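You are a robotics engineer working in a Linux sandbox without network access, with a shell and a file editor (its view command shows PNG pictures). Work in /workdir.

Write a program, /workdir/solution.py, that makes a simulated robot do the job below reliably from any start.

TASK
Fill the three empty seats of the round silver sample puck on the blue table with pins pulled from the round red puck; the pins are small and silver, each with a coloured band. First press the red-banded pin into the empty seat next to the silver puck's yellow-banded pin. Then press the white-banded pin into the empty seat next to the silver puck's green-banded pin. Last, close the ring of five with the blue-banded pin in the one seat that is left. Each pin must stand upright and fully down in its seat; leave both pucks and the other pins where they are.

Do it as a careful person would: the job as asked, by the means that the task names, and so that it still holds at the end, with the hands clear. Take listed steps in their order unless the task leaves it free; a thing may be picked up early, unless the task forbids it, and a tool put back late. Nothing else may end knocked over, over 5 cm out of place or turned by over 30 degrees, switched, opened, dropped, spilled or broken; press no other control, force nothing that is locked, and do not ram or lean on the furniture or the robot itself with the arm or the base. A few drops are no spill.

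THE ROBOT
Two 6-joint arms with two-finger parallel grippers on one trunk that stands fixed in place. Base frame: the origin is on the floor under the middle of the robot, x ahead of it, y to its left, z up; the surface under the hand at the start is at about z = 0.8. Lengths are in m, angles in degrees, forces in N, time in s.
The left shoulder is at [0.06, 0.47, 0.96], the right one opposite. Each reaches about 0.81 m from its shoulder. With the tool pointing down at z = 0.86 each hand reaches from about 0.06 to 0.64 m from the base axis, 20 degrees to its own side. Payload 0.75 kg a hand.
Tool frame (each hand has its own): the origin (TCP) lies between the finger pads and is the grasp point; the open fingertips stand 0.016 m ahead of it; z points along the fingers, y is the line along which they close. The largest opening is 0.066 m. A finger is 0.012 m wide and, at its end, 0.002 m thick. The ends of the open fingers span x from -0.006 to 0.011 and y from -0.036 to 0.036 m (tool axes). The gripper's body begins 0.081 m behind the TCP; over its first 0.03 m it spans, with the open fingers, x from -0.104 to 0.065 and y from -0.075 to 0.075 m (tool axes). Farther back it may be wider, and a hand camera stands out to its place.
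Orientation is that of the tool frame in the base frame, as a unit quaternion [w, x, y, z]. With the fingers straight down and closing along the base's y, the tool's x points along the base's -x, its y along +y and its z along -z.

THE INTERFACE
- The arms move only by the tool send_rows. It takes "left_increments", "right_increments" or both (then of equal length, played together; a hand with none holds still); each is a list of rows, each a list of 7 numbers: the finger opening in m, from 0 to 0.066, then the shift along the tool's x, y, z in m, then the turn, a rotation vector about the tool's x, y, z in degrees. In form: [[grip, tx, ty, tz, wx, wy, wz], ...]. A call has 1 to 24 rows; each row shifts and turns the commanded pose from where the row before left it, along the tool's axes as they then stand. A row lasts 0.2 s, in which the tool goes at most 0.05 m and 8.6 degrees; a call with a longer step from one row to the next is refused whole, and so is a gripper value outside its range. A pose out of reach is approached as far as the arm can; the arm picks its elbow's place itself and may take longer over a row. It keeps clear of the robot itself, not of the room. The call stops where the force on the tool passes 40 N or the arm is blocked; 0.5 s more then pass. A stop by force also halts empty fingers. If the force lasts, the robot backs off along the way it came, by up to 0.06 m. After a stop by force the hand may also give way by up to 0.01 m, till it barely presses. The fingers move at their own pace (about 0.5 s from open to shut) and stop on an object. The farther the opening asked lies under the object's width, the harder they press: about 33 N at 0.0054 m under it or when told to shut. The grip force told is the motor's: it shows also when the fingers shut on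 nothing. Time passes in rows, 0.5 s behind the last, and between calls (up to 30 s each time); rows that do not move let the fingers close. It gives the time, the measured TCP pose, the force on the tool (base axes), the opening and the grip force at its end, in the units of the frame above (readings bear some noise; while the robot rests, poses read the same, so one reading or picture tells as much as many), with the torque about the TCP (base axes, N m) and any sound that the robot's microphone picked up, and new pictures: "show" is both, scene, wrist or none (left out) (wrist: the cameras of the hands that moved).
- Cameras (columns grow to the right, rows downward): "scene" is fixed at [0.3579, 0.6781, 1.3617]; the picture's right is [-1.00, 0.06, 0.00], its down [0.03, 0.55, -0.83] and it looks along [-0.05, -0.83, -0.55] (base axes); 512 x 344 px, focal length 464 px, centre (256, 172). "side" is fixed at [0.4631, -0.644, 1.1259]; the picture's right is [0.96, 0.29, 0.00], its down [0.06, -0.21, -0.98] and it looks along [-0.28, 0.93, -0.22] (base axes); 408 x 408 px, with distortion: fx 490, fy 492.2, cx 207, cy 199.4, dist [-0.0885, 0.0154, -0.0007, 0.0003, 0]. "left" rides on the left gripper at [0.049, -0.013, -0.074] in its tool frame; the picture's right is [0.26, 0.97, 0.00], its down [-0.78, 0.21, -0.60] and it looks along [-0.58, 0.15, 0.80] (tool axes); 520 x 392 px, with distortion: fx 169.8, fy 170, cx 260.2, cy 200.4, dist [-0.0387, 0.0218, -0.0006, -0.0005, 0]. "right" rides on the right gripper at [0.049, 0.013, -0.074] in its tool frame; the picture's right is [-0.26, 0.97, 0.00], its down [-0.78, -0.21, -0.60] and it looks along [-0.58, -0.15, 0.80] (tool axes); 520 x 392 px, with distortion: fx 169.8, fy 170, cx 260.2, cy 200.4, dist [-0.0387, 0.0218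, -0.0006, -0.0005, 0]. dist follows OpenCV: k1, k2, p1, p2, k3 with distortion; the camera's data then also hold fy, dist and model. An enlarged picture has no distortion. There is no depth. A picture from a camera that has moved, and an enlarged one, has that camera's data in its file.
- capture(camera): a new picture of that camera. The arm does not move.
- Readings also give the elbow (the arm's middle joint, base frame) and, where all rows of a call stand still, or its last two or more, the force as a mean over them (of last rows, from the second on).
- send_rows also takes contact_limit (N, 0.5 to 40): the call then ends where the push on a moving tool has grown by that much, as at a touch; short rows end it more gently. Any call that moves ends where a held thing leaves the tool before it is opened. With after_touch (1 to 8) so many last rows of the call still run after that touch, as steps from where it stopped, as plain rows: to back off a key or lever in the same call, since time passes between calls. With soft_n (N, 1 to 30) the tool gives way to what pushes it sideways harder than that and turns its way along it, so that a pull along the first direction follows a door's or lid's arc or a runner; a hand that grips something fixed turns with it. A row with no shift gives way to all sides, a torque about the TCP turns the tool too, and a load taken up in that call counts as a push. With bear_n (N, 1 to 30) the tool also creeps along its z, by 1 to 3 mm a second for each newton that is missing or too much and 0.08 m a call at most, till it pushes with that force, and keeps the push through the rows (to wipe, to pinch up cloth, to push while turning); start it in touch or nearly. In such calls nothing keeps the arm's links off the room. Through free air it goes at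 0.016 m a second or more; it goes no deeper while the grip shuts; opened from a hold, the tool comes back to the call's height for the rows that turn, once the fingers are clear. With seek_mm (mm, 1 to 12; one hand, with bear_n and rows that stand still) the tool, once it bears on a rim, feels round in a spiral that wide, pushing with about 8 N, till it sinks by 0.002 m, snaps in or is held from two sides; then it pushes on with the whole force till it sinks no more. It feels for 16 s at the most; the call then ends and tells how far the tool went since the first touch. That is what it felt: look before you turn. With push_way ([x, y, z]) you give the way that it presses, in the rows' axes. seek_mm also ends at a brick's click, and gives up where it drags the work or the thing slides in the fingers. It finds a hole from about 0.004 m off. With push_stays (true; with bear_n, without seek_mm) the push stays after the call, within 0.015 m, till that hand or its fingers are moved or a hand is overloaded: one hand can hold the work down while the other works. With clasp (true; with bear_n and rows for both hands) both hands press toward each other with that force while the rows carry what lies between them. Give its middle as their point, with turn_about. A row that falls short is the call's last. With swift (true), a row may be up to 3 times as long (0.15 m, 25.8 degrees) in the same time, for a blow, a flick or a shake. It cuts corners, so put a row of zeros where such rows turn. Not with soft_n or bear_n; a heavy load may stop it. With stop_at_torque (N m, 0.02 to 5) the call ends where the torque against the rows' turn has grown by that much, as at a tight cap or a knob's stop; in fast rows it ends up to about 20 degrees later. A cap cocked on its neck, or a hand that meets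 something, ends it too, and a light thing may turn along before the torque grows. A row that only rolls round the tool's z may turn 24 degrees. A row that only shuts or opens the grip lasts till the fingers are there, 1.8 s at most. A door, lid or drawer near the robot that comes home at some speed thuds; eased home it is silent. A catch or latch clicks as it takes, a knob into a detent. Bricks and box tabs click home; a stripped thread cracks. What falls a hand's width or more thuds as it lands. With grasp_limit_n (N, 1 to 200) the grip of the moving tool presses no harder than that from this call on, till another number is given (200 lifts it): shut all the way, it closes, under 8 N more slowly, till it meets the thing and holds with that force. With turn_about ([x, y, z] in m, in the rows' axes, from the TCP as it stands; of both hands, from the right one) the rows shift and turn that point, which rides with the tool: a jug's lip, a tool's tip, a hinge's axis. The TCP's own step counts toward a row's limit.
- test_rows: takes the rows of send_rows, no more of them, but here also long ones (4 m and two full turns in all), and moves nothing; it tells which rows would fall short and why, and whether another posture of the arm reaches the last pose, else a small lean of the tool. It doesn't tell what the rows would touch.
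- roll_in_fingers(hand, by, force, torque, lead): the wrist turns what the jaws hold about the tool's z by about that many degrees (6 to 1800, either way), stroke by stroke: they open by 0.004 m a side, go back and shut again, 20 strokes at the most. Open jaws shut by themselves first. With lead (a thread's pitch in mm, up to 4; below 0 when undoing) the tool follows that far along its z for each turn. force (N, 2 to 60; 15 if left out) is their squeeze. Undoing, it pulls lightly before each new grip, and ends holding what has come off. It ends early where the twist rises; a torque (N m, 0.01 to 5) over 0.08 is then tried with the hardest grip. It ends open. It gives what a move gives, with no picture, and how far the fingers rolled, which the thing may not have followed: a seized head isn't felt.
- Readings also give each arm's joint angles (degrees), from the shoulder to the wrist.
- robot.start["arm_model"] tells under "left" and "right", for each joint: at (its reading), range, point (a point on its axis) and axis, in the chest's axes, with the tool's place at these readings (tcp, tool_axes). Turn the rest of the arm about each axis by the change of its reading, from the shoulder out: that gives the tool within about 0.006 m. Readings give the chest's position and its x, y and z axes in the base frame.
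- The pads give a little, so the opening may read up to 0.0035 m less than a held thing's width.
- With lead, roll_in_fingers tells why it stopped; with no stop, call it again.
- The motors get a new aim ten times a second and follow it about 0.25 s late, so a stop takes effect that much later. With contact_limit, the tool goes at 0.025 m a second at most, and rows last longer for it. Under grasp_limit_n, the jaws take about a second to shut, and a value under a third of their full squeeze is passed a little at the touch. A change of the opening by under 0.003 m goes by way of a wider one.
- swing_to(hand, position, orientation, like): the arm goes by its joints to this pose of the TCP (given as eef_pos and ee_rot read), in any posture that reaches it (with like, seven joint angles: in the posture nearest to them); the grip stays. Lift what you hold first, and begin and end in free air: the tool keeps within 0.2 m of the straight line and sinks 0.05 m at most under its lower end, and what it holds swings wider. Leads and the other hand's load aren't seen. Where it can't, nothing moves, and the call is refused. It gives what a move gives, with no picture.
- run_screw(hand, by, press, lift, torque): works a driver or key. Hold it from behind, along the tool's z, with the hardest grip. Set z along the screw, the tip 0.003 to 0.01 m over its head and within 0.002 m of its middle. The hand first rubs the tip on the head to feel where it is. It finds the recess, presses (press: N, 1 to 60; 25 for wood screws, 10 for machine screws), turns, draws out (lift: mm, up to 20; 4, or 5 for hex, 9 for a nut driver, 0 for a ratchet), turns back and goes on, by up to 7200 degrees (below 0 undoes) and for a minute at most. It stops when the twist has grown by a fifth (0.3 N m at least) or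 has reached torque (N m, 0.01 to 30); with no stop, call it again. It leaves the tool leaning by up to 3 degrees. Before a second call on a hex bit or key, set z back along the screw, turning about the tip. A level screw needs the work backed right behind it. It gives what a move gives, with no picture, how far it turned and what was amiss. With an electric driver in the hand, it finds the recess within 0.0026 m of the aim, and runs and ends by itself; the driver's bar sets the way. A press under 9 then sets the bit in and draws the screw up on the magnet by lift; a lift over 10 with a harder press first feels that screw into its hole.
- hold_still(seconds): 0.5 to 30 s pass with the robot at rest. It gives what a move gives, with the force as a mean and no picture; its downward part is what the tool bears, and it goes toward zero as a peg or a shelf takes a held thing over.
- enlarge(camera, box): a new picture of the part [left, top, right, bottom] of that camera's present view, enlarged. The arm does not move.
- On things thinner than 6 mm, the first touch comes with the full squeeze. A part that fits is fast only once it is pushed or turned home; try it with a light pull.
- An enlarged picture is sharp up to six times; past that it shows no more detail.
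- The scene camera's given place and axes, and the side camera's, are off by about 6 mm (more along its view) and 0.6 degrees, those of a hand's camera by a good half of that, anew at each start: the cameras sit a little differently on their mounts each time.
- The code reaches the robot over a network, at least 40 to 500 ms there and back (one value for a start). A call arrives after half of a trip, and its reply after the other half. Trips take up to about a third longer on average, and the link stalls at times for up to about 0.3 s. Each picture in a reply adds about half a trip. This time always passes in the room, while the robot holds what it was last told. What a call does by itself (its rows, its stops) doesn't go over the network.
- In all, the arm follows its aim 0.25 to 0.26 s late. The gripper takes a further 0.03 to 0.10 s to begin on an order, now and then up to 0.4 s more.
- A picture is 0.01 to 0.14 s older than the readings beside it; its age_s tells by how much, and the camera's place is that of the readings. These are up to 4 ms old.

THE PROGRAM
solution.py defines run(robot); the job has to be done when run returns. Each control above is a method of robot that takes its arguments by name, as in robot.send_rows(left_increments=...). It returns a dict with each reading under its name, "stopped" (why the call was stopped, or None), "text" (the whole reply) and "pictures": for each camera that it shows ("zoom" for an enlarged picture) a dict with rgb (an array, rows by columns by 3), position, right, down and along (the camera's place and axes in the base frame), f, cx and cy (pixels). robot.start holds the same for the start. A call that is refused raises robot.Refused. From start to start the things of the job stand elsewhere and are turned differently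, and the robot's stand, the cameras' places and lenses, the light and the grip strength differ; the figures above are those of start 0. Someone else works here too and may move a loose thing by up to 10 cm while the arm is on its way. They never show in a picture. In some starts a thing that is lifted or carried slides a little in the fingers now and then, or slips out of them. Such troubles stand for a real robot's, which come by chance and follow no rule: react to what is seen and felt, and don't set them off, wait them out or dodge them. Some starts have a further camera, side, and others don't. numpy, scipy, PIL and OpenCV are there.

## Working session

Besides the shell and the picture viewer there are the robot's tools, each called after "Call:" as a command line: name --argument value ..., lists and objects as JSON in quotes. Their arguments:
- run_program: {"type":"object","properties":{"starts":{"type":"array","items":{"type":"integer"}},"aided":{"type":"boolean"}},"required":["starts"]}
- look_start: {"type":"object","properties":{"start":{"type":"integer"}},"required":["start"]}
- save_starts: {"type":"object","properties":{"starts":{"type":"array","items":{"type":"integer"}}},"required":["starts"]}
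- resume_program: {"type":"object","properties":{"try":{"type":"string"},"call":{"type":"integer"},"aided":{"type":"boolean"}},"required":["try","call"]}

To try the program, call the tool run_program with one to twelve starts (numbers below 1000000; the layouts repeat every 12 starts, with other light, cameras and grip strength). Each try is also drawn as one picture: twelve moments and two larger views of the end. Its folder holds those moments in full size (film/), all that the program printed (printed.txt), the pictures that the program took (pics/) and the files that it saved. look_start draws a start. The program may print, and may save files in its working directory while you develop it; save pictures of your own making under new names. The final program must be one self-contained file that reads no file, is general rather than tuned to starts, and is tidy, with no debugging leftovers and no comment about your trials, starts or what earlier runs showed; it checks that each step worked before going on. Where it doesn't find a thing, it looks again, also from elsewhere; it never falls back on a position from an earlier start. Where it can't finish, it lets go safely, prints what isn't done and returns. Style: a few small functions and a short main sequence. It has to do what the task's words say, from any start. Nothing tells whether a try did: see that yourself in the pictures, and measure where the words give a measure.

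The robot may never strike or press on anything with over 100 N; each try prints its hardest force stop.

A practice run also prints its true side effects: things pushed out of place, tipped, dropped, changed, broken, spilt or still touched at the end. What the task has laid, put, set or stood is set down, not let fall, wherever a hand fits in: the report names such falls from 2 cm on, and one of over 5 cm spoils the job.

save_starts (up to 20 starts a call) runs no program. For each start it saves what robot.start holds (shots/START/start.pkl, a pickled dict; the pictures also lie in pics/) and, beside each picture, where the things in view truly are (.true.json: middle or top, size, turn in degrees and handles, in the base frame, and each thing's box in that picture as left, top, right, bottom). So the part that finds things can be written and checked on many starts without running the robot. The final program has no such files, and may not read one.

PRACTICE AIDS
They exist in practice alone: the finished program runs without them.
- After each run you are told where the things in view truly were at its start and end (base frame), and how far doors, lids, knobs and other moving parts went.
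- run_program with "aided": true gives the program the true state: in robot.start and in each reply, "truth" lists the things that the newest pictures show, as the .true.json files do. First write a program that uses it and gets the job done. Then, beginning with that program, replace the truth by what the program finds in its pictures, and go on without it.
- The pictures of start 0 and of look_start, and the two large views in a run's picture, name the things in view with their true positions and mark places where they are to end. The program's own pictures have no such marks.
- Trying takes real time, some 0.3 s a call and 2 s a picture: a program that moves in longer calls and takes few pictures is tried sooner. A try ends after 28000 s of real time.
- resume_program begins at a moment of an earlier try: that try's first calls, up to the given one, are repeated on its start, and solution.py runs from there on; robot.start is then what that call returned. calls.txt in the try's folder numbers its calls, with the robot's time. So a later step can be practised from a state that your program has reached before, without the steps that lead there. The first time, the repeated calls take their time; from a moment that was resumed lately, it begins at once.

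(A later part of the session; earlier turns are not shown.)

```bash
cd /workdir; cat src/a_head.py src/b_fit.py src/c_models.py src/d_arm.py
```

```text
"""Move three sample pins from the red puck into the empty seats of the silver puck.

The hand's camera sees the fingertips, the held pin and the puck in one picture. Edge models of
all three are fitted to it, and the hand is steered by where they lie relative to each other.
"""
from contextlib import suppress
from functools import partial

import cv2
import numpy as np
from scipy.optimize import linear_sum_assignment
from scipy.spatial.transform import Rotation as Rot

MM = 1e-3
UP = np.array([0.0, 0.0, 1.0])
TABLE = 0.8
PUCK_TOP = TABLE + 22 * MM
RING_HEIGHT = 3
OPEN, GENTLE, FIRM = 0.016, 0.009, 0.0
SEATS = np.array([[21 * np.cos(a), 21 * np.sin(a), 0] for a in np.radians(72 * np.arange(5))]) * MM

# Circular edges as (radius, height) in mm, over the puck's top face or the pin's foot.
PUCK_EDGES = [(32.6, 0.0), (33.5, -0.88), (33.5, -6.6), (33.5, -15.4), (3.6, 0.15)]
RING_EDGES = [(9.27, 2.75), (7.28, 2.88), (9.35, 0.0), (7.25, 0.0)]
PIN_EDGES = [(5.9, 0.35), (5.1, 1.85), (5.3, 3.2), (5.3, 5.2), (5.1, 6.15), (2.2, 8.0)]


class Trouble(Exception):
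    """The job cannot go on."""


class Lost(Exception):
    """A puck or the held pin is not where it was; a new look is needed."""


# ---------------------------------------------------------------- poses

def unit(v):
    return v / np.linalg.norm(v, axis=-1, keepdims=True)


def frame(rotation=np.eye(3), position=(0, 0, 0)):
    out = np.zeros(np.broadcast_shapes(np.shape(rotation)[:-2], np.shape(position)[:-1]) + (4, 4))
    out[..., :3, :3], out[..., :3, 3], out[..., 3, 3] = rotation, position, 1
    return out


def shifted(x=0.0, y=0.0, z=0.0):
    return frame(position=np.array([x, y, z]) * MM)


def carry(pose, points):
    return points @ pose[:3, :3].T + pose[:3, 3]


def stepped(pose, step):
    return frame(Rot.from_rotvec(step[3:]).as_matrix() @ pose[:3, :3], pose[:3, 3] + step[:3])


def between(a, b):
    """The shift and turn, in base axes, that lead from pose a to pose b."""
    turn = Rot.from_matrix(b[..., :3, :3] @ a[..., :3, :3].swapaxes(-1, -2)).as_rotvec()
    return np.concatenate([b[..., :3, 3] - a[..., :3, 3], turn], -1)


def spread(shift, turn):
    """How far a pose may be off, from mm and degrees."""
    return np.diag(np.r_[np.ones(3) * shift * MM, np.ones(3) * np.radians(turn)])


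def turned_spread(pose, shift, turn):
    """The same, given along the pose's own axes."""
    return np.kron(np.eye(2), pose[:3, :3]) @ spread(shift, turn)


def turned(heading):
    return frame(Rot.from_euler("z", heading, degrees=True).as_matrix())


def pitched(angle):
    return frame(Rot.from_euler("y", angle, degrees=True).as_matrix())


def leaning(tilt):
    """Tool axes with the fingers pointing down and, by this tilt, toward +x."""
    return pitched(180 - tilt)


def bearing(v):
    return np.degrees(np.arctan2(v[1], v[0]))


def lean(pose):
    return np.degrees(np.arccos(np.clip(pose[2, 2], -1, 1)))


# ---------------------------------------------------------------- fitting edge models to pictures

WIDE_SEARCH = dict(count=6000, blurs=(1.6, 1.3, 1, 0.8, 0.6, 0.45, 0.3, 0.2))


class View:
    """A picture with its camera."""

    def __init__(self, picture):
        self.rgb = picture["rgb"].astype(np.float32)
        axes = np.array([picture[k] for k in ("right", "down", "along")], float)
        self.pose = frame(Rot.from_matrix(axes.T).as_matrix(), picture["position"])
        self.f = np.array([picture["f"], picture.get("fy", picture["f"])])
        self.centre = np.array([picture["cx"], picture["cy"]])
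        self.dist = np.array(picture.get("dist", np.zeros(5)), float)
        self.size = np.array(self.rgb.shape[1::-1])
        self.gx, self.gy = sharp_slopes(self.rgb)
        self.floor = 1.0 + 4 * np.percentile((self.gx ** 2 + self.gy ** 2).mean(-1), 60)
        self.field = edge_field(self.gx + 1j * self.gy, self.floor)

    @property
    def eye(self):
        return self.pose[:3, 3]

    def project(self, points):
        c = (points - self.eye) @ self.pose[:3, :3]
        xy = c[..., :2] / np.maximum(c[..., 2:], 1e-3)
        r2 = np.minimum((xy ** 2).sum(-1, keepdims=True), 4)
        return xy * (1 + self.dist[0] * r2 + self.dist[1] * r2 ** 2) * self.f + self.centre

    def inside(self, uv, margin=2):
        return ((uv >= margin) & (uv < self.size - 1 - margin)).all(-1)

    def colour(self, points):
        return np.median(sample(self.rgb, self.project(points)), -2)

    def blurred(self, pixels):
        return cv2.GaussianBlur(self.field, (0, 0), pixels)


def sharp_slopes(rgb):
    """Colour gradients with the soft ones, those of shadows, taken out."""
    tone = 16 * np.sqrt(rgb + 10)
    fine, broad = ([cv2.Sobel(cv2.GaussianBlur(tone, (0, 0), blur), cv2.CV_32F, *d, scale=1 / 8)
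                    for d in ((1, 0), (0, 1))] for blur in (0.8, 2.6))
    size = [np.sqrt((gx ** 2 + gy ** 2).sum(-1, keepdims=True)) for gx, gy in (fine, broad)]
    keep = np.clip(1 - 1.15 * size[1] / (size[0] + 1e-3), 0, 1)
    return fine[0] * keep, fine[1] * keep


def edge_field(slopes, floor):
    """Edge strength from 0 to 1 as a vector at twice the edge's angle, so that its sign drops out."""
    field = (slopes ** 2).mean(-1) / ((np.abs(slopes) ** 2).mean(-1) + floor)
    return np.dstack([field.real, field.imag]).astype(np.float32)


def sample(image, uv):
    grid = np.clip(uv, -9, 9999).astype(np.float32).reshape(-1, uv.shape[-2], 2)
    parts = [cv2.remap(image, grid[k:k + 30000], None, cv2.INTER_LINEAR) for k in range(0, len(grid), 30000)]
    return np.concatenate(parts).reshape(uv.shape[:-1] + image.shape[2:])


def outline(view, pose, edges):
    """Where these edges show when their thing has this pose, and their normals in the picture."""
    points = carry(pose, edges[..., :3])
    uv = view.project(points)
    return uv, unit(view.project(points + 1e-4 * edges[..., 3:] @ pose[:3, :3].T) - uv + 1e-12) @ [[0, 1], [-1, 0]]


def agreement(field, uv, normal):
    x, y = normal[..., 0], normal[..., 1]
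    seen = sample(field, uv)
    return (seen[..., 0] * (x * x - y * y) + seen[..., 1] * 2 * x * y).mean(-1)


def likely_places(view, grid, allowed, edges, blur, apart):
    """The places of a grid, so many cells apart, where these edges lie best on the picture's, with their scores."""
    score = np.zeros(allowed.shape, np.float32)
    allowed = allowed & view.inside(view.project(grid), 5)
    if allowed.any():
        shapes = edges + np.pad(grid[allowed], ((0, 0), (0, 3)))[:, None]
        score[allowed] = agreement(view.blurred(blur), *outline(view, frame(), shapes))
    peaks = allowed & (score == cv2.dilate(score, np.ones((2 * apart + 1,) * 2)))
    return sorted(zip(grid[peaks], score[peaks]), key=lambda found: -found[1])


def jacobian(view, pose, points):
    uv, arm = view.project(points), points - pose[:3, 3]
    return np.stack([view.project(points + s[:3] + np.cross(s[3:], arm)) - uv for s in np.eye(6) * 1e-5], -1) / 1e-5


def search(view, pose, edges, doubt, count, blurs):
    """Annealed random search for the pose at which the edges lie best on the picture's."""
    rng = np.random.default_rng(0)
    edges = edges[rng.permutation(len(edges))[:350]]
    points = carry(pose, edges[:, :3])
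    normal = outline(view, pose, edges)[1]
    rows = jacobian(view, pose, points)
    pixel = np.linalg.norm(rows[:, :, :3], axis=2).mean() * MM
    flat = rows.reshape(-1, 6) @ doubt
    gain, axes = np.linalg.eigh(flat.T @ flat / len(points))
    gain, axes = np.sqrt(np.maximum(gain, 1e-9)) / pixel, doubt @ axes
    steps = rng.normal(size=(count, 6)) @ axes.T
    steps[0] = 0
    for blur in blurs:
        turns = Rot.from_rotvec(steps[:, 3:]).as_matrix()
        moved = (points - pose[:3, 3]) @ turns.transpose(0, 2, 1) + pose[:3, 3] + steps[:, None, :3]
        score = agreement(view.blurred(max(blur * pixel, 0.7)), view.project(moved), normal)
        best = steps[np.argsort(-score)[:count // 150]]
        steps = np.repeat(best, 40, 0)
        steps += (rng.normal(size=steps.shape) * np.minimum(0.5, 0.7 * blur / gain)) @ axes.T
        steps[::40] = best
    return stepped(pose, best[0])


def refine(view, pose, edges, prior, doubt):
    """Pull each edge point onto the edge beside it. Gives the pose and how well it fits, from 0 to 1."""
    for width in (3, 2.5, 2, 2, 1.5, 1.5, 1.5, 1.5):
        points = carry(pose, edges[:, :3])
        uv, normal = outline(view, pose, edges)
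        offsets = np.linspace(-2.5 * width, 2.5 * width, 25)
        probe = uv[:, None] + normal[:, None] * offsets[:, None]
        slope = sample(view.gx, probe) * normal[:, :1, None] + sample(view.gy, probe) * normal[:, 1:, None]
        power = (slope ** 2).mean(-1)
        weight = power * np.exp(-0.5 * (offsets / width) ** 2)
        shift = weight @ offsets / (weight.sum(1) + 1e-6)
        trust = weight.max(1) / (power.max(1) + view.floor) * view.inside(uv, 2 * width) / (1 + (shift / width) ** 2)
        rows = (jacobian(view, pose, points) * normal[:, :, None]).sum(1)
        stiff = np.linalg.inv(doubt @ doubt.T) * (3 * width) ** 2
        pull = 1.6 * rows.T @ (trust * shift) + stiff @ between(pose, prior)
        pose = stepped(pose, np.linalg.solve(rows.T * trust @ rows + stiff, pull))
    return pose, agreement(view.field, *outline(view, pose, edges)) / max(view.inside(uv).mean(), 0.5)


def best_of(fits):
    return max(fits, key=lambda found: found[1])


def fit(view, prior, model, doubt, count=1500, blurs=(0.8, 0.6, 0.4, 0.25, 0.18)):
    """Fit a model, a function from a pose to the edges in sight, near the prior pose."""
    pose, edges = prior, model(prior)
    if len(edges) > 60:
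        pose = search(view, prior, edges, doubt, count, blurs)
        edges = model(pose)
    return refine(view, pose, edges, prior, doubt) if len(edges) > 60 else (prior, 0.0)


# ---------------------------------------------------------------- the things' shapes

def circles(edges, centre=(0, 0, 0), spacing=1.0):
    """Rows of point and tangent."""
    out = []
    for radius, height in edges:
        a = np.linspace(0, 2 * np.pi, int(2 * np.pi * radius / spacing), endpoint=False)
        cos, sin = np.cos(a), np.sin(a)
        out.append(np.c_[np.c_[radius * cos, radius * sin, 0 * a + height] * MM + centre, -sin, cos, 0 * a])
    return np.vstack(out)


def line(start, way, first, last, count):
    way = unit(np.array(way, float))
    return np.c_[(np.array(start) + np.linspace(first, last, count)[:, None] * way) * MM, np.tile(way, (count, 1))]


def puck_height(xy, filled):
    height = np.where(np.linalg.norm(xy, axis=-1) < 32.6 * MM, -0.1, -999)
    for seat, pin in zip(SEATS, filled):
        r = np.linalg.norm(xy - seat[:2], axis=-1) / MM
        height = np.where((r > 7.4) & (r < 9.1), 2.8, height)
        if pin:
            height = np.where(r < 6, np.interp(r, [2, 4.9, 5, 5.8, 6], [7.9, 6.0, 1.5, 1.5, 0]), height)
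    return height * MM


def puck_edges(view, pose, filled):
    eye = carry(np.linalg.inv(pose), view.eye)
    body = circles(PUCK_EDGES, spacing=1.4)
    body = body[(body[:, 2] > -0.5 * MM) | (((eye - body[:, :3]) * body[:, :3])[:, :2].sum(1) > 0)]
    edges = np.vstack([body] + [circles(RING_EDGES, seat) for seat in SEATS])
    rays = edges[:, None, :3] + unit(eye - edges[:, None, :3]) * np.r_[0.6:12:0.6, 12:60:1.2][:, None] * MM
    return edges[(rays[..., 2] > puck_height(rays[..., :2], filled)).all(1)]


def pin_edges(view, pose, lowest=0.0):
    toward = unit(carry(np.linalg.inv(pose), view.eye) * [1, 1, 0])
    side = np.cross(UP, toward)
    rims = circles([e for e in PIN_EDGES if e[1] >= lowest], spacing=0.4)
    rims = rims[(rims[:, :3] @ toward > 0) | (rims[:, 2] > 6 * MM)]
    needle = [line(s * 0.4 * side, UP, 9, 18, 45) for s in (1, -1)]
    ends = [line(z * UP + r * toward, side, -0.25, 0.25, 14) for r, z in ((0.4, 8), (0.55, 18.1), (-0.2, 19.6))]
    return np.vstack([rims] + needle + ends)


def flange_heights(pin):
    """How high in mm the foot's rim stands at its lowest and its highest, for a pin's pose over a puck's face."""
    return pin[2, 3] / MM + np.array([-6, 6]) * np.sin(np.radians(lean(pin)))


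def finger_edges(gap):
    """In tool axes, from the middle between the fingers' ends."""
    y = gap / MM / 2 - 0.19
    return np.vstack([edge for s in (1, -1) for edge in (
        line((4.885, s * (y + 2.1), 0), (0.195, s * 0.452, -1), 1, 16, 40),
        line((4.885, s * y, 0), (-1, 0, 0), 0.7, 9.1, 30),
        line((-4.885, s * y, 0), (-0.349, s * 0.096, -1), 1, 18, 40))])


def finger_clearance(points, gap):
    """The distance in mm of points, given as the finger edges are, from the fingers closing from this gap."""
    x, y, z = np.abs(points[..., 0]) / MM, np.abs(points[..., 1]) / MM, points[..., 2] / MM
    out = y - gap / MM / 2
    return np.max([z, 5 - y, (out - 2.1 + 0.47 * z) / 1.1, (x - 4.9 + 0.35 * z + 0.28 * np.maximum(out, 0)) / 1.1], 0)


# ---------------------------------------------------------------- the arm

PARKED = (0.27, 0.42, 1.08)


class Arm:
    """Kinematics and motion of one arm with soft, sticky joints."""

    JOINTS = [0, 1, 3, 4, 5, 6]
    FINE = [1, 3, 4, 5]

    def __init__(self, robot, name):
        self.robot, self.name = robot, name
        model = robot.start["arm_model"][name]
        chest = frame(np.array(robot.start["chest axes"]).T, robot.start["chest position"])
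        self.zero = np.radians(model["at"])[self.JOINTS]
        self.limits = np.radians(model["range"])[self.JOINTS]
        self.pivots = carry(chest, np.array(model["point"])[self.JOINTS])
        self.axes = unit(np.array(model["axis"])[self.JOINTS] @ chest[:3, :3].T)
        self.tool = chest @ frame(Rot.from_matrix(np.array(model["tool_axes"]).T).as_matrix(), model["tcp"])
        self.shoulder = self.pivots[1]
        self.sag = np.radians([0, -0.65, 0, 0, -0.15, 0])
        self.friction = np.radians([0.15, 1.15, 0.4, 0.15, 0.21, 0.14])
        self.read(robot.start)
        self.aim, self.grip = self.pose, min(self.gap, 0.066)

    def forward(self, q):
        """The tool's pose and the Jacobian, for one set of joint angles or many."""
        link, ways, places = frame(position=np.zeros(q.shape[:-1] + (3,))), [], []
        for k, (axis, pivot) in enumerate(zip(self.axes, self.pivots)):
            ways.append(link[..., :3, :3] @ axis)
            places.append(link[..., :3, :3] @ pivot + link[..., :3, 3])
            turn = Rot.from_rotvec(axis * (q - self.zero)[..., k, None]).as_matrix()
            link = link @ frame(turn, pivot - turn @ pivot)
        pose = link @ self.tool
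        columns = [np.concatenate([np.cross(w, pose[..., :3, 3] - p), w], -1) for w, p in zip(ways, places)]
        return pose, np.stack(columns, -1)

    def inverse(self, goal, q):
        for _ in range(40):
            pose, jac = self.forward(q)
            back = jac.swapaxes(-1, -2)
            step = np.linalg.solve(back @ jac + 1e-5 * np.eye(6), back @ between(pose, goal)[..., None])[..., 0]
            size = np.abs(step).max(-1, keepdims=True)
            q = np.clip(q + step * 0.25 / np.maximum(size, 0.25), *self.limits.T)
            if size.max() < 1e-6:
                break
        return q

    def read(self, reply):
        """Take the joint angles, made finer by the pose that is told with them."""
        w, x, y, z = reply[self.name + "_ee_rot"]
        told = frame(Rot.from_quat([x, y, z, w]).as_matrix(), reply[self.name + "_eef_pos"])
        q = np.radians(reply[self.name + "_joint angles"])[self.JOINTS]
        pose, jac = self.forward(q)
        weight = np.array([6, 6, 6, 0.75, 0.75, 0.75])
        jac = jac * weight[:, None]
        self.q = q + np.linalg.solve(jac.T @ jac + np.eye(6), jac.T @ (weight * between(pose, told)))
        self.pose = self.forward(self.q)[0]
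        self.gap = reply[self.name + "_finger_gap"]

    def send(self, poses):
        rows = []
        for pose in poses:
            step = np.linalg.inv(self.aim) @ pose
            rows.append([self.grip, *step[:3, 3].tolist(), *Rot.from_matrix(step[:3, :3]).as_rotvec(True).tolist()])
            self.aim = pose
        for first in range(0, len(rows), 24):
            reply = self.robot.send_rows(**{self.name + "_increments": rows[first:first + 24]}, show="none")
            self.read(reply)
            if reply["stopped"]:
                self.aim = self.pose
                return False
        return True

    def follow(self, path, learn):
        """Go through these joint angles. Each joint is led by its friction and left in the middle of it.

        The shoulder's sag and friction grow with the reach. What is missed corrects both for the next time.
        """
        path = np.array(path)
        ways = np.diff(path, axis=0)
        ways = np.sign(ways) * (np.abs(ways) * len(ways) > np.radians(0.02))
        reach = np.linalg.norm((self.forward(path)[0][:, :3, 3] - self.shoulder)[:, :2], axis=1)
        load = np.radians(np.outer(reach - 0.55, np.eye(6)[1]))
        middle = path + self.sag - 3.5 * load
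        aims = middle + np.vstack([ways[:1], ways]) * (self.friction + 1.2 * load)
        done = self.send(self.forward(np.vstack([aims, aims[-1], aims[-1], middle[-1]]))[0])
        dbg('      dq', np.degrees(path[-1] - path[0]), 'miss', np.degrees(self.q - path[-1]), 'sag', np.degrees(self.sag), np.degrees(self.friction), '%.2f' % reach[-1])
        if done:
            short = learn * np.clip(path[-1] - self.q, -0.012, 0.012)
            self.sag = self.sag + short
            self.friction = np.maximum(self.friction + short * ways[-1] * [0.2, 0.8, 0.2, 0.1, 0.2, 0.1], 0)
        return done

    def move(self, goal, pace=0.02):
        """Take the tool along a straight line. On a stretched arm the joints' friction alone can stop a call."""
        for _ in range(6):
            step = between(self.pose, goal)
            count = int(np.ceil(max(np.linalg.norm(step[:3]) / pace, np.linalg.norm(step[3:]) / 0.07, 1)))
            path = [self.q]
            for k in range(1, count + 1):
                path.append(self.inverse(stepped(self.pose, step * k / count), path[-1]))
            if self.follow(path, 0.4) or np.linalg.norm(between(self.pose, goal)[:3]) < 0.012:
                return
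        raise Trouble(f"the {self.name} arm is blocked")

    def rates(self, q, point):
        """How a point in tool axes moves with each joint, and how the fingers' line of closing tips."""
        pose, jac = self.forward(q)
        return np.vstack([jac[:3] + np.cross(jac[3:].T, pose[:3, :3] @ point).T, np.cross(pose[:3, 1], UP) @ jac[3:]])

    def nudge(self, point, shift, learn=0.25):
        """Shift a point by the shoulder's pitch and the wrist alone, which is finer than with all joints."""
        count = int(np.linalg.norm(shift) / (3 * MM)) + 1
        path = [self.q]
        for _ in range(count):
            step = np.zeros(6)
            step[self.FINE] = np.linalg.solve(self.rates(path[-1], point)[:, self.FINE], np.r_[shift / count, 0])
            path.append(path[-1] + step)
        self.follow(path, learn)

    def dip(self, point, depth):
        """Lower a point by the shoulder's pitch alone; what it meets is pressed softly."""
        step = np.eye(6)[1] * -depth / self.rates(self.q, point)[2, 1]
        self.follow(np.linspace(self.q, self.q + step, int(depth / (2 * MM)) + 2), 0)

    def set_grip(self, opening):
        self.grip = opening
        self.send([self.aim] * 5)

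    def relax(self):
        self.follow([self.q, self.q], 0)

    def park(self, place):
        """Hang the fingers straight down at this place, mirrored to the arm's own side."""
        self.move(frame(position=place * np.sign([1, self.shoulder[1], 1])) @ leaning(0), 0.03)
```

```bash
cd /workdir; cat src/e_see.py src/f_hand.py src/g_plan.py
```

```text
# ---------------------------------------------------------------- finding the pucks and their pins

HUES = {"red": (100, 24, 19), "yellow": (140, 110, 28), "green": (28, 68, 35), "blue": (30, 35, 78)}
BANDS = [*HUES, "white"]
RIM = circles([(33.2, -0.4)], spacing=6)


def wall_colour(view, pose, radius, height):
    """The colour of a round thing's wall where it faces the camera."""
    a = np.radians(bearing(carry(np.linalg.inv(pose), view.eye)) + np.linspace(-50, 50, 21))
    return view.colour(carry(pose, np.c_[radius * np.cos(a), radius * np.sin(a), 0 * a + height] * MM))


def band_colour(view, pin):
    return wall_colour(view, pin, 5.3, 4.1)


def likeness(colour):
    """How like each of the bands this colour is."""
    logs = np.log(np.array([colour, *HUES.values()]) + 5.0)
    chroma, *hues = logs - logs.mean(1, keepdims=True)
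    along, strength = unit(np.array(hues)) @ chroma, np.linalg.norm(chroma)
    return np.r_[along - np.sqrt(np.maximum(strength ** 2 - along ** 2, 0)), 0.4 - strength]


class Thing:
    """Something that holds or is a pin, with its pose as the working hand sees it.

    EXTENT is what a picture of it has to show; OVERSHOOT is how far in mm the fingers aim past it to rest on it;
    GRIP is the opening with which its pin is first taken.
    """

    def fit(self, view, prior, doubt, hidden, **effort):
        def model(pose):
            edges = self.edges(view, pose)
            return edges[sample(hidden, view.project(carry(pose, edges[:, :3]))) < 0.5] if len(edges) else edges

        pose, quality = fit(view, prior, model, doubt, **effort)
        dbg('    fit', self.name, 'q %.2f' % quality, mmdeg(between(prior, pose)))
        if quality > self.GOOD_FIT:
            self.pose = pose
        return quality > self.GOOD_FIT


class Puck(Thing):
    """A puck, the colours of the pins in its five seats, and their poses on it."""

    GOOD_FIT, OVERSHOOT, GRIP = 0.39, 1.5, FIRM
    EXTENT = np.vstack([RIM[:, :3], SEATS + 19 * MM * UP])

    def __init__(self, colour):
        self.name, self.is_red = colour + " puck", colour == "red"
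        self.pose, self.bands, self.pins = None, [None] * 5, [None] * 5

    def edges(self, view, pose):
        return puck_edges(view, pose, self.bands)

    def seat(self, k):
        return self.pose @ frame(position=SEATS[k])

    def obstacles(self, but=None):
        return np.array([carry(self.pose, SEATS[k] + z * MM * UP)
                         for k in range(5) if self.bands[k] and k != but for z in (12, 15, 18)]).reshape(-1, 3)

    def covers(self, view, points):
        """Which of these points lie under or behind the puck for this camera."""
        eye, points = (carry(np.linalg.inv(self.pose), p) for p in (view.eye, points))
        crossing = points + (eye - points) * points[..., 2:] / (points[..., 2:] - eye[2])
        off = np.minimum(*(np.linalg.norm(p[..., :2], axis=-1) for p in (points, crossing)))
        return (points[..., 2] < -5 * MM) & (off < 34 * MM)

    def has_colour(self, view, pose):
        """Glare can wash out the top, so the near wall is looked at too."""
        top = circles([(10, 0), (31, 0)], spacing=4)[:, :3]
        colours = view.colour(carry(pose, top)), wall_colour(view, pose, 33.5, -3)
        dbg('    colour', self.name, *[np.round(c[0] / c[1], 2) for c in colours])
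        return any(red > 1.5 * green for red, green, _ in colours) == self.is_red

    def spot(self, view):
        """Look all over the table for a disc of the puck's size and colour."""
        grid = np.stack(np.meshgrid(np.arange(0.25, 0.78, 0.003), np.arange(-0.55, 0.55, 0.003), PUCK_TOP), -1)[:, :, 0]
        large = 66 * MM * view.f[0] / np.linalg.norm(grid - view.eye, axis=-1) > 22
        for place, score in likely_places(view, grid, large, RIM, 0.7, 13):
            if score > 0.48 and self.has_colour(view, frame(position=place)):
                self.pose = frame(position=place)
                return True
        return False

    def find(self, view, hidden):
        """Fit the puck near its rough place, whichever way it is turned."""
        body = circles(PUCK_EDGES[:2] + PUCK_EDGES[4:], spacing=1)
        pose = search(view, self.pose, body, spread(10, 3), 9000, (3, 2.2, 1.6, 1.2, 0.9, 0.6, 0.4))
        rings = np.vstack([circles(RING_EDGES[:2], seat) for seat in SEATS])
        field = view.blurred(3)
        pose = max((pose @ turned(a) for a in range(-36, 36, 2)),
                   key=lambda p: agreement(field, *outline(view, p, rings)))
        return self.has_colour(view, pose) and self.fit(view, pose, spread(4, 3), hidden, **WIDE_SEARCH)

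    def seated_pin(self, view, k):
        """Fit a pin to seat k: anywhere in the play that the seat leaves it, or caught on the ring."""
        sides = [self.seat(k) @ turned(a) for a in range(0, 360, 45)]
        upright = [self.seat(k)] + [side @ shifted(x=0.9) for side in sides]
        caught = [side @ shifted(1.5, 0, 1.6) @ pitched(-16) for side in sides]
        fits = [refine(view, p, pin_edges(view, p, 3), p, spread([0.6, 0.6, 0.2], 1.7)) for p in upright + caught]
        return max(fits, key=lambda found: found[1] - 0.003 * lean(np.linalg.inv(self.pose) @ found[0]))

    def read_pins(self, view):
        fits = [self.seated_pin(view, k) for k in range(5)]
        filled = [k for k in range(5) if fits[k][1] > 0.35]
        self.bands, self.pins = [None] * 5, [None] * 5
        if filled:
            match = np.array([likeness(band_colour(view, fits[k][0])) for k in filled])
            for row, band in zip(*linear_sum_assignment(match, maximize=True)):
                self.bands[filled[row]] = BANDS[band]
                self.pins[filled[row]] = np.linalg.inv(self.pose) @ fits[filled[row]][0]
        for k in range(5): dbg('    seat', k, self.bands[k], 'q %.2f' % fits[k][1], band_colour(view, fits[k][0]), mmdeg(between(self.seat(k), fits[k][0]))[:5])

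    def holds(self, k, colour):
        """Whether a pin of this colour stands upright and fully down in seat k."""
        return self.bands[k] == colour and flange_heights(self.pins[k])[1] < 1.6


class Stray(Thing):
    """A pin that stands free, on the table or in the middle of a puck. It is picked like a puck's only pin."""

    GOOD_FIT, OVERSHOOT, GRIP = 0.4, 0.3, GENTLE
    EXTENT = circles([(10, 0), (10, 19)], spacing=8)[:, :3]

    def __init__(self, colour, pose, pucks):
        self.name, self.pose, self.pucks = colour + "-banded pin", pose, pucks
        self.bands, self.pins = [colour], [frame()]

    def in_sight(self, view, points):
        return ~np.any([puck.covers(view, points) for puck in self.pucks], 0)

    def edges(self, view, pose):
        edges = pin_edges(view, pose)
        shown = self.in_sight(view, carry(pose, edges[:, :3]))
        return edges[shown & (shown.mean() > 0.6)]

    def fit(self, view, prior, doubt, hidden, **_):
        """So small a thing needs a fine search and tells little of its lean, which is that of the table."""
        return super().fit(view, prior, doubt * [1, 1, 1, 0.3, 0.3, 0.3], hidden, count=12000)

    def seat(self, _):
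        return self.pose

    def obstacles(self, _):
        return np.vstack([part for puck in self.pucks for part in (puck.obstacles(), carry(puck.pose, RIM[:, :3]))])

    def candidates(self, view):
        """The poses round the present one at which a pin most likely stands."""
        steps, axes = np.arange(-70, 70, 1.2) * MM, self.pose[:3, :3]
        grid = carry(self.pose, np.stack(np.meshgrid(steps, steps, 0), -1)[:, :, 0])
        on_puck = np.any([np.linalg.norm((grid - p.pose[:3, 3])[..., :2], axis=-1) < 11 * MM for p in self.pucks], 0)
        allowed = on_puck | self.in_sight(view, grid + 6 * MM * UP)
        grid[on_puck] += (PUCK_TOP - TABLE) * axes[:, 2]
        edges = pin_edges(view, self.pose)[::4] @ np.kron(np.eye(2), axes.T)
        dbg('    candidates', *['%s %.2f' % (p * 1e3, s) for p, s in likely_places(view, grid, allowed, edges, 1.5, 8)[:5]])
        return [frame(axes, place) for place, _ in likely_places(view, grid, allowed, edges, 1.5, 8)[:5]]

    def stands_at(self, view, pose, hidden):
        found = self.fit(view, pose, spread(4, 3), hidden)
        if found: dbg('    band', band_colour(view, self.pose), likeness(band_colour(view, self.pose)))
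        return found and BANDS[likeness(band_colour(view, self.pose)).argmax()] in self.bands


# ---------------------------------------------------------------- the hand and its camera

class Hand(Arm):
    """An arm with its camera. In tool axes, `tips` is where the fingers end, `pin` the held pin as the camera
    makes it out, and `foot` where a pin's foot is or will be, with the axes in which it is to stand upright."""

    def __init__(self, robot, name):
        super().__init__(robot, name)
        self.lens = View(robot.start["pictures"][name])
        self.mount = np.linalg.inv(self.pose) @ self.lens.pose
        self.tips, self.tips_seen = shifted(2.5, 0, 16), False
        self.foot = self.pinch(20)
        self.pin = self.holding = None

    def pinch(self, tilt):
        """Where a pin's foot stands when the fingers' lower corners have it at this tilt."""
        ahead = 0.55 / np.tan(np.radians(tilt))
        return self.tips @ shifted(6, 0, 0.4) @ np.linalg.inv(leaning(tilt)) @ shifted(ahead, 0, -RING_HEIGHT)

    def send(self, poses):
        done = super().send(poses)
        if self.holding and self.gap < 0.006:
            self.holding = None
            self.set_grip(OPEN)
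            raise Lost("the pin is not in the fingers")
        return done

    def zoom(self, points, margin):
        self.lens.pose = self.pose @ self.mount
        uv, full = self.lens.project(points), self.lens.size
        low, high = uv.min(0), uv.max(0)
        size = full * np.clip(((high - low) / full).max() * margin, 1 / 6, 1)
        corner = np.clip((low + high - size) / 2, 0, full - size)
        box = np.r_[np.ceil(corner), np.floor(corner + size)].astype(int).tolist()
        view = View(self.robot.enlarge(camera=self.name, box=box)["pictures"]["zoom"])
        view.pose = self.lens.pose
        return view

    def hidden(self, view):
        """A mask of what the fingers and the held pin cover."""
        y = self.gap / MM / 2
        finger = np.array([[s * (5.5 + slope * d), y - 0.7 + out * (3.3 + 0.5 * d), -d]
                           for s in (1, -1) for d in (-0.5, 45) for out, slope in ((0, 0.35), (1, 0.2))]) * MM
        solids = [carry(self.pose @ self.tips, finger * [1, s, 1]) for s in (1, -1)]
        if self.holding:
            solids.append(carry(self.pose @ self.pin, circles([(6.4, 0), (5.6, 7)])[:, :3]))
        mask = np.zeros(view.rgb.shape[:2], np.float32)
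        for points in solids:
            cv2.fillConvexPoly(mask, cv2.convexHull(view.project(points).astype(np.int32)), 1)
        return mask

    def see_tips(self):
        """Measure where the fingers' ends lie for this camera."""
        self.set_grip(0.05)
        edges, tips = finger_edges(self.gap), self.pose @ self.tips
        view = self.zoom(carry(tips, edges[:, :3]), 1.3)
        tips, quality = fit(view, tips, lambda _: edges, spread(3, 0.3), **WIDE_SEARCH)
        dbg('  tips %.2f' % quality, mmdeg(between(self.tips, np.linalg.inv(self.pose) @ tips)))
        if quality > 0.6:
            self.tips, self.tips_seen = np.linalg.inv(self.pose) @ tips, True
        self.set_grip(OPEN)

    def see_pin(self, view=None, margin=0.09):
        """Measure how the held pin sits in the fingers. It counts as slid only where that fits better by a margin."""
        before = self.pose @ self.pin
        view = view or self.zoom(carry(before, 8 * MM * UP)[None], 1)
        model = partial(pin_edges, view)
        pin, quality = refine(view, before, model(before), before, spread(0.15, 1))
        shift = pin[:3, 3] - before[:3, 3]
        shift -= self.ray() * (self.ray() @ shift)
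        tipped = [before @ shifted(z=4.5) @ pitched(angle) @ shifted(z=-4.5) for angle in (-14, -8, 8, 14)]
        fits = [refine(view, pose, model(pose), pose, spread(0.5, 2)) for pose in tipped]
        doubt = turned_spread(before, [1.3, 0.3, 1.3], [1.5, 7, 0.1])
        fits.append(fit(view, before, model, doubt, count=2400))
        if max(quality, best_of(fits)[1]) < 0.36:
            fits.append(fit(view, before, model, 2.2 * doubt, **WIDE_SEARCH))
        slid, better = best_of(fits)
        if better > quality + margin:
            pin, quality, shift = slid, better, slid[:3, 3] - before[:3, 3]
        dbg('    pin q %.2f %.2f' % (quality, better), 'SLID' if quality == better and margin > 0 else '', mmdeg(between(np.eye(4), np.linalg.inv(before) @ pin))[:5], 'corner at', carry(np.linalg.inv(pin) @ self.pose @ self.tips, np.array([6, 0, 0.4]) * MM) / MM, 'lean %.1f' % lean(np.linalg.inv(self.pose @ self.foot) @ pin), 'gap', self.gap)
        if quality < 0.22:
            raise Lost("the held pin is not made out")
        self.pin = np.linalg.inv(self.pose) @ pin
        self.foot[:3, 3] += shift @ self.pose[:3, :3]

    def ray(self):
        return unit(self.pose[:3, :3] @ (self.foot[:3, 3] - self.mount[:3, 3]))

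    def anchor(self, too_high):
        """Depth is what the camera tells worst. Set it right by a height, in mm, that is known from touch."""
        deeper = np.clip(-0.75 * too_high / self.ray()[2], -1.2, 1.2)
        dbg('    anchor %.2f' % deeper)
        self.foot[:3, 3] += deeper * MM * self.ray() @ self.pose[:3, :3]

    def track(self, thing, far=False):
        """Measure the thing and the held pin anew; from close by, in one picture."""
        points = carry(thing.pose, thing.EXTENT)
        close = self.holding and not far
        if close:
            points = np.vstack([points, carry(self.pose @ self.pin, np.outer([0, 20 * MM], UP))])
        view = self.zoom(points, 1.15 if far else 1.08)
        if self.holding:
            self.see_pin(view if close else None)
        if not far and thing.fit(view, thing.pose, spread(1.5, 0.8), self.hidden(view)):
            return view
        if not thing.fit(view, thing.pose, spread(4, 2.5), self.hidden(view), **WIDE_SEARCH):
            raise Lost(f"the {thing.name} is not where it was")
        return view

    def offset(self, spot):
        """Where the foot is from this spot, in mm."""
        return (np.linalg.inv(spot) @ self.pose @ self.foot)[:3, 3] / MM

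    def shift_foot(self, spot, to):
        self.nudge(self.foot[:3, 3], spot[:3, :3] @ (to - self.offset(spot)) * MM)

    def bring_foot(self, pose, pace=0.02):
        self.move(pose @ np.linalg.inv(self.foot), pace)

    def grasp(self, colour, pin, grip):
        self.pin = np.linalg.inv(self.pose) @ pin
        self.foot[:3, 3] = self.pin[:3, 3]
        self.holding = colour
        self.set_grip(grip)
        self.see_pin(margin=-1)

    def release(self, spot):
        self.relax()
        self.holding = None
        self.set_grip(OPEN)
        self.shift_foot(spot, 26 * UP)

    def rise(self, height):
        """Lift the foot to at least this height in mm over the pucks."""
        short = PUCK_TOP + height * MM - (self.pose @ self.foot)[2, 3]
        if short > 8 * MM:
            self.nudge(self.foot[:3, 3], short * UP)

    def withdraw(self):
        self.rise(40)
        self.bring_foot(self.pose @ self.foot @ shifted(x=-90, z=70))

    def retire(self):
        if (self.pose @ self.foot)[2, 3] < PUCK_TOP + 0.1:
            self.withdraw()
        self.park(PARKED)


# ---------------------------------------------------------------- choosing how to hold the hand

TILTS = np.arange(15, 46, 3)
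SWINGS = np.arange(-60, 61, 10)
NOTHING = np.zeros((0, 3))
OUT_OF_REACH = 1000


def strain(hand, spot, obstacles, foot):
    """How awkward it is to bring the foot onto this spot at the best heading, and that heading."""
    out = bearing(spot[:3, 3] - hand.shoulder)
    goals = spot @ turned(out + SWINGS - bearing(spot[:3, 0])) @ np.linalg.inv(foot)
    q = hand.inverse(goals, np.tile(np.radians([-out, 35, 80, 0, 50, 0]), (len(goals), 1)))
    short = np.linalg.norm(between(hand.forward(q)[0], goals), axis=1) > MM
    room = np.array([finger_clearance(carry(np.linalg.inv(goal @ hand.tips), obstacles), OPEN).min(initial=9)
                     for goal in goals])
    elbow, wrist = np.degrees(q[:, 2]), np.degrees(q[:, 4])
    cost = (np.maximum(3.5 - room, 0) ** 2 + (np.maximum(55 - elbow, 0) / 6) ** 2
            + (np.maximum(30 - wrist, 0) / 8) ** 2 + (SWINGS / 30) ** 2 + OUT_OF_REACH * short)
    best = cost.argmin()
    strain.last = room[best], elbow[best], wrist[best], SWINGS[best]  # dbg(
    return cost[best], out + SWINGS[best]


def best_tilt(hand, *visits):
    """The tilt that suits all these spots, each given with the obstacles around it."""
    costs = [sum(strain(hand, *visit, hand.pinch(tilt))[0] for visit in visits) + ((tilt - 24) / 15) ** 2
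             for tilt in TILTS]
    return TILTS[np.argmin(costs)]


def facing(hand, spot, obstacles):
    """The spot, turned to the heading at which the hand comes to it best."""
    cost, heading = strain(hand, spot, obstacles, hand.foot)
    dbg('  facing cost %.1f' % cost, 'clr %.1f el %.0f w %.0f sw %d' % strain.last)
    if cost >= OUT_OF_REACH:
        raise Trouble(f"the {hand.name} arm does not reach far enough")
    return spot @ turned(heading - bearing(spot[:3, 0]))


def reach(hand, puck):
    return np.linalg.norm((puck.pose[:3, 3] - hand.shoulder)[:2])


def free_place(hands, pucks, seen):
    """A place on the table, near its middle, where neither a pin nor a hand that holds it is over a puck."""
    x = min(puck.pose[0, 3] for puck in pucks) - 0.01
    for y in sorted(np.arange(-0.5, 0.5, 0.01), key=abs):
        place = np.array([x, y, seen.pose[2, 3] - (PUCK_TOP - TABLE)])
        under = np.array([place + back * unit(hand.shoulder - place) for hand in hands for back in (0, 0.1)])
        if all(np.linalg.norm((under - puck.pose[:3, 3])[:, :2], axis=1).min() > 0.08 for puck in pucks):
            return frame(seen.pose[:3, :3], place)
```

```bash
cd /workdir; cat src/h_job.py; cat dev/hook.py; cat dev/dips.py; cat dev/lp.py
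```

```text
# ---------------------------------------------------------------- looking

def spot(robot, puck, cameras):
    """Find the puck's rough place in the first of these cameras that shows it."""
    return any(puck.spot(View(robot.capture(camera=name)["pictures"][name]))
               for name in cameras if name in robot.start["pictures"])


def locate(robot, hands, puck):
    """Where no camera shows the puck, take the arms out of the view, then let their cameras look over the table."""
    for lookout in (PARKED, (0.40, 0.25, 1.02), (0.42, 0.13, 1.0), None):
        if spot(robot, puck, ["scene", "side", "left", "right"]):
            dbg('  spot', puck.name, puck.pose[:3, 3] * 1e3)
            return
        for hand in hands if lookout else []:
            hand.park(lookout)
    raise Trouble(f"the {puck.name} is not found")


def hover(hand, pose, aside=0):
    """Bring the fingers well over this pose and all pins, coming in from above; short of it on a stretched arm."""
    out = pose[:3, 3] - hand.shoulder
    short = np.clip((np.linalg.norm(out[:2]) - 0.62) / MM / 3, 0, 27)
    height = 48 + max(PUCK_TOP - pose[2, 3], 0) / MM
    above = pose @ turned(bearing(out) - bearing(pose[:3, 0])) @ shifted(-short, aside, height)
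    if not hand.holding:
        hand.foot = hand.pinch(best_tilt(hand, (above, NOTHING)))
    goal = facing(hand, above, NOTHING)
    if (hand.pose @ hand.foot)[2, 3] > goal[2, 3] + 0.08:
        hand.bring_foot(goal @ shifted(x=-60, z=70), 0.03)
    hand.rise(42)
    hand.bring_foot(goal, 0.015)


def survey(hand, puck, as_expected):
    """Read the puck's pins from close by; again from elsewhere while it is not found or not as expected."""
    cameras, reads = ["scene", "side", hand.name], 0
    for aside in (0, 30, -30, 0, 30):
        hover(hand, puck.pose, aside)
        if not hand.tips_seen:
            hand.see_tips()
        view = hand.zoom(carry(puck.pose, RIM[:, :3]), 1.7)
        if puck.find(view, hand.hidden(view)) and hand.tips_seen:
            puck.read_pins(hand.track(puck, far=True))
            dbg('  survey', puck.name, puck.bands, 'rim %.1f' % max([0] + [flange_heights(p)[1] for p in puck.pins if p is not None]), puck.pose[:3, 3] * 1e3, 'lean %.1f' % lean(puck.pose), 'ok' if as_expected() else 'UNEXPECTED')
            reads += 1
            if as_expected() or reads == 3:
                return
        else:
            dbg('  NOT FOUND', puck.name)
            hand.withdraw()
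            spot(hand.robot, puck, cameras)
            cameras = cameras[-1:] + cameras[:-1]
    raise Trouble(f"the {puck.name} is not made out")


def find_stray(hand, colour, first, red, silver):
    """Look for the pin at a first place on the table, then all along its way from puck to puck."""
    ends = np.array([[*puck.pose[:2, 3], first[2, 3]] for puck in (red, silver)])
    for pose in [first] + [frame(first[:3, :3], [1 - t, t] @ ends) for t in (0.5, 0.8, 0.2, 1, 0)]:
        with suppress(Trouble):
            hover(hand, pose)
            stray = Stray(colour, pose, (red, silver))
            for candidate in stray.candidates(hand.zoom(carry(pose, RIM[:, :3]), 2.2)):
                view = hand.zoom(carry(candidate, stray.EXTENT), 1.3)
                if stray.stands_at(view, candidate, hand.hidden(view)):
                    dbg('  stray', colour, stray.pose[:3, 3] * 1e3)
                    hover(hand, stray.pose)
                    hand.track(stray, far=True)
                    return stray
    raise Trouble(f"the {colour}-banded pin is not found standing")


# ---------------------------------------------------------------- taking and setting a pin

PIN_LOOKS_HIGH = 0.6  # mm by which the camera sees a pin too high, where no touch tells better
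DIP_OVERRUN = 0.7  # mm by which a dip lands beyond its aim


def approach(hand, thing, k, height):
    """Bring the foot to this height over seat k. Gives the seat, turned as the hand is, in the thing's axes."""
    place = np.linalg.inv(thing.pose) @ facing(hand, thing.seat(k), thing.obstacles(k))
    for level in (height + 12, height, height, height):
        hand.bring_foot(thing.pose @ place @ shifted(z=level), 0.008)
        hand.track(thing, far=True)
        off = np.linalg.inv(thing.pose @ place) @ hand.pose @ hand.foot
        dbg('  coarse', mmdeg(between(np.eye(4), off)))
        if level == height and lean(off) < 1.2 and np.linalg.norm(off[:2, 3]) < 4 * MM:
            break
    return place


def lower(hand, thing, place, aim_height, tolerance):
    """Line the foot up in the air, then dip it on the shoulder's arc, which is to cross the place's axis at
    aim_height. It never steers in touch, so the puck is not dragged. Gives where the foot came to rest."""
    dipped, height = False, None
    for tries in range(20):
        spot = thing.pose @ place
        at = hand.offset(spot)
        arc = spot[:3, :3].T @ hand.rates(hand.q, hand.foot[:3, 3])[:3, 1]
        miss = np.linalg.norm(at - aim_height * UP - arc / arc[2] * (at[2] - aim_height))
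        dbg('  lower at', at, 'miss %.2f' % miss, 'dipped' if dipped else '')
        if dipped and (at[2] < aim_height + 0.7 or at[2] > height - 0.4):
            return at
        dipped, height = tries and miss < tolerance + 0.02 * tries and at[2] < 8.5, at[2]
        if dipped:
            hand.dip(hand.foot[:3, 3], (height + thing.OVERSHOOT) * MM)
        else:
            hand.shift_foot(spot, aim_height * UP + arc / arc[2] * (10 - aim_height if height > 14 else 3.5))
        hand.track(thing)
    raise Lost("the hand does not settle")


def pick(hand, thing, colour, goal):
    """Take this pin, with the hand at a tilt that also suits the goal, a spot with the obstacles round it."""
    k = thing.bands.index(colour)
    tilt = best_tilt(hand, (thing.seat(k), thing.obstacles(k)), goal)
    dbg('==', colour, hand.name, 'tilt', tilt, 'from', thing.name)
    hand.foot = hand.pinch(tilt)
    place = approach(hand, thing, k, 22)
    place[:2, 3] = thing.pins[k][:2, 3]
    if not any((np.abs(lower(hand, thing, place, 0, 1.0)) < [1.3, 1.7, 1.3]).all() for _ in range(6)):
        raise Lost("the fingers do not get down beside the pin")
    hand.grasp(colour, thing.pose @ place, thing.GRIP)
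    on_floor = isinstance(thing, Puck) and thing.holds(k, colour)
    hand.anchor(hand.offset(thing.pose @ place)[2] if on_floor else PIN_LOOKS_HIGH)
    hand.shift_foot(thing.pose @ place, 26 * UP)
    hand.set_grip(FIRM)
    hand.see_pin()


def insert(hand, puck, k):
    """Press the held pin into seat k, and let go once its whole foot is seen to be down inside the ring.
    One that has tipped in the fingers is let go with its low edge on the seat's floor, and settles by itself."""
    place = approach(hand, puck, k, 24) @ shifted(x=-DIP_OVERRUN)
    for tries in range(6):
        if lower(hand, puck, place, 2.2, 0.7)[2] < RING_HEIGHT:
            hand.dip(hand.foot[:3, 3], 6 * MM)
            hand.track(puck)
        low, high = flange_heights(np.linalg.inv(puck.pose) @ hand.pose @ frame(hand.pin[:3, :3], hand.foot[:3, 3]))
        dbg('  pressed', hand.offset(puck.pose @ place), 'rim %.2f %.2f' % (low, high))
        if high < 2 or (tries >= 2 and low < 1):
            hand.release(puck.pose @ place)
            return
        too_high = min(low, high - RING_HEIGHT, key=abs)
        if too_high < 1.8:
            hand.anchor(too_high)
    raise Lost("the pin does not go into its seat")


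def set_down(hand, place):
    """Stand the held pin on the table: lower it, held gently lest it shoot out, till it sinks no more."""
    hover(hand, place)
    place = facing(hand, place, NOTHING)
    hand.bring_foot(place @ shifted(z=16), 0.008)
    hand.set_grip(GENTLE)
    for _ in range(8):
        height = hand.offset(place)[2]
        hand.dip(hand.foot[:3, 3], 8 * MM)
        dbg('  set down', height, hand.offset(place))
        if hand.offset(place)[2] > height - 1.5:
            break
    hand.release(frame(place[:3, :3], (hand.pose @ hand.foot)[:3, 3]))


# ---------------------------------------------------------------- the job

ORDER = ("red", "white", "blue")
LONGEST_REACH = 0.735


class Job:
    def __init__(self, robot):
        self.robot = robot
        self.hands = [Hand(robot, name) for name in ("left", "right")]
        self.pucks = self.red, self.silver = Puck("red"), Puck("silver")
        self.hand = self.helper = None

    def prepare(self):
        """Find the pucks and choose the arm. Only where neither reaches both does the other help."""
        for puck in self.pucks:
            locate(self.robot, self.hands, puck)
        self.hand, other = sorted(self.hands, key=lambda hand: max(reach(hand, puck) for puck in self.pucks))
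        if max(reach(self.hand, puck) for puck in self.pucks) > LONGEST_REACH:
            self.hand, other = sorted(self.hands, key=lambda hand: reach(hand, self.silver) - reach(hand, self.red))
            self.helper = other
        other.park(PARKED)

    def seats(self):
        """Each colour's seat: red goes beside yellow, white beside green, and blue between them."""
        bands = self.silver.bands
        for k in range(5):
            for way in (1, -1):
                if (bands[k], bands[(k - way) % 5]) == ("yellow", "green"):
                    return {colour: (k + n * way) % 5 for n, colour in enumerate(("red", "blue", "white"), 1)}
        return {}

    def seated(self):
        return {colour for colour, k in self.seats().items() if self.silver.holds(k, colour)}

    def check(self, placed):
        """Look which pins stand upright and fully down in their seats; more than once if it is not these."""
        survey(self.hand, self.silver,
               lambda: self.seats() and self.seated() == placed == {*self.silver.bands} & {*ORDER})
        if not self.seats():
            raise Trouble("the silver puck's yellow and green pins are not seen side by side")
        return self.seated()

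    def in_red_puck(self, hand, colour):
        survey(hand, self.red, lambda: any(self.red.holds(k, colour) for k in range(5)))
        return colour in self.red.bands

    def free_place(self, hand):
        return free_place(self.hands, self.pucks, self.red if hand is self.helper else self.silver)

    def hand_over(self, colour):
        """The helper stands the pin on the table, where the working hand reaches it."""
        self.hand.retire()
        for _ in range(4):
            with suppress(Lost):
                if not self.helper.holding and self.in_red_puck(self.helper, colour):
                    pick(self.helper, self.red, colour, (self.free_place(self.helper), NOTHING))
                if self.helper.holding:
                    set_down(self.helper, self.free_place(self.helper))
                break
        self.helper.retire()

    def source(self, colour):
        """What the pin is to be taken from: the red puck, unless it sits badly in the silver one or stands free."""
        if colour in self.silver.bands:
            return self.silver
        if self.helper:
            self.hand_over(colour)
        elif self.in_red_puck(self.hand, colour):
            return self.red
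        return find_stray(self.hand, colour, self.free_place(self.hand), *self.pucks)

    def fill(self):
        """Work on the first pin that is not seated, till a look shows all three."""
        placed = set()
        for _ in range(16):
            try:
                placed = self.check(placed)
                colour = self.hand.holding or next((colour for colour in ORDER if colour not in placed), None)
                if not colour:
                    return
                k = self.seats()[colour]
                if self.hand.holding:
                    insert(self.hand, self.silver, k)
                    placed.add(colour)
                else:
                    pick(self.hand, self.source(colour), colour, (self.silver.seat(k), self.silver.obstacles(k)))
            except Lost as why:
                dbg('Lost', why)
                print(f"Looking again: {why}.")
        raise Trouble("too many tries failed")

    def finish(self):
        """Leave the hands empty and clear."""
        for hand in filter(None, (self.helper, self.hand)):
            with suppress(Trouble, Lost, self.robot.Refused):
                if hand.holding:
                    set_down(hand, self.free_place(hand))
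            with suppress(Trouble, Lost, self.robot.Refused):
                hand.retire()


def run(robot):
    job = Job(robot)
    try:
        job.prepare()
        job.fill()
    except (Trouble, robot.Refused) as why:
        dbg('Trouble', why)
        print(f"Not done, as {why}. Pins not seen seated: {', '.join(c for c in ORDER if c not in job.seated())}.")
    job.finish()


import builtins, pickle, time, traceback
np.set_printoptions(precision=2, suppress=True, linewidth=220)
_F = open('out.txt', 'w'); LOG = []
def dbg(*a): builtins.print('%3d' % (len(LOG) - 1), *a, file=_F, flush=True)
def mmdeg(s): return np.r_[s[:3] * 1e3, np.degrees(s[3:])]
class Spy:
    def __init__(s, robot): s._r = robot; s.start = robot.start; s.Refused = robot.Refused; LOG.append(('start', {}, robot.start))
    def __getattr__(s, n):
        def f(**kw):
            r = getattr(s._r, n)(**kw); LOG.append((n, kw, r))
            if r.get('stopped') or 'sound' in r['text'] or 'heard' in r['text']: dbg('   !!', n, r.get('stopped'), [l for l in r['text'].split('\n') if not l.startswith(('left_', 'right_', 'chest', 'truth'))])
            return r
        return f
_run = run
def run(robot):
    try: _run(Spy(robot))
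    except Exception: dbg(traceback.format_exc()); print('EXC', traceback.format_exc().splitlines()[-1])
    finally: pickle.dump(LOG, open('log.pkl', 'wb'))
import re,glob,sys,numpy as np
np.set_printoptions(precision=2,suppress=True,linewidth=200)
D=[];N=[]
for f in sorted(sum((glob.glob('/workdir/runs/'+a+'*/out.txt') for a in sys.argv[1:]),[])):
    held=False; prev=None
    for l in open(f):
        if '  pin q' in l: held=True
        if '==' in l or 'pressed' in l: held=held and 'pressed' in l; prev=None
        if 'lower at' in l and held:
            at=np.array([float(x) for x in re.search(r'\[(.*)\]',l)[1].split()])
            if 'dipped' in l and prev is not None and prev[2]>4: D.append(np.r_[prev,at]); N.append(f.split('/')[3]+' '+l.split()[0])
            prev=at
D=np.array(D); ins=D[:,5]<1.8
print(len(D),ins.sum())
for n,M in (('in',D[ins]),('out',D[~ins])): print(n,M.mean(0),M.std(0))
M=D[ins]; t=(M[:,2]-3)/(M[:,2]-M[:,5]); X=M[:,:2]+(M[:,3:5]-M[:,:2])*t[:,None]; print('at ring',X.mean(0),X.std(0),X.min(0),X.max(0))
for d,n in zip(D[~ins],np.array(N)[~ins]): print(d,n)
import pickle,sys
sys.path.insert(0,'/workdir/dev'); from mont import mont
import cv2,numpy as np
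L=pickle.load(open(f'/workdir/runs/{sys.argv[1]}/log.pkl','rb')); ims=[]
for i in map(int,sys.argv[4:]):
    while not L[i][2].get("pictures"): i-=1
    im=np.ascontiguousarray(list(L[i][2]['pictures'].values())[0]['rgb']).copy(); cv2.putText(im,str(i),(5,22),0,0.7,(255,255,0),2); ims.append(im)
mont(ims,'/tmp/m.png',int(sys.argv[2]),float(sys.argv[3]))
```

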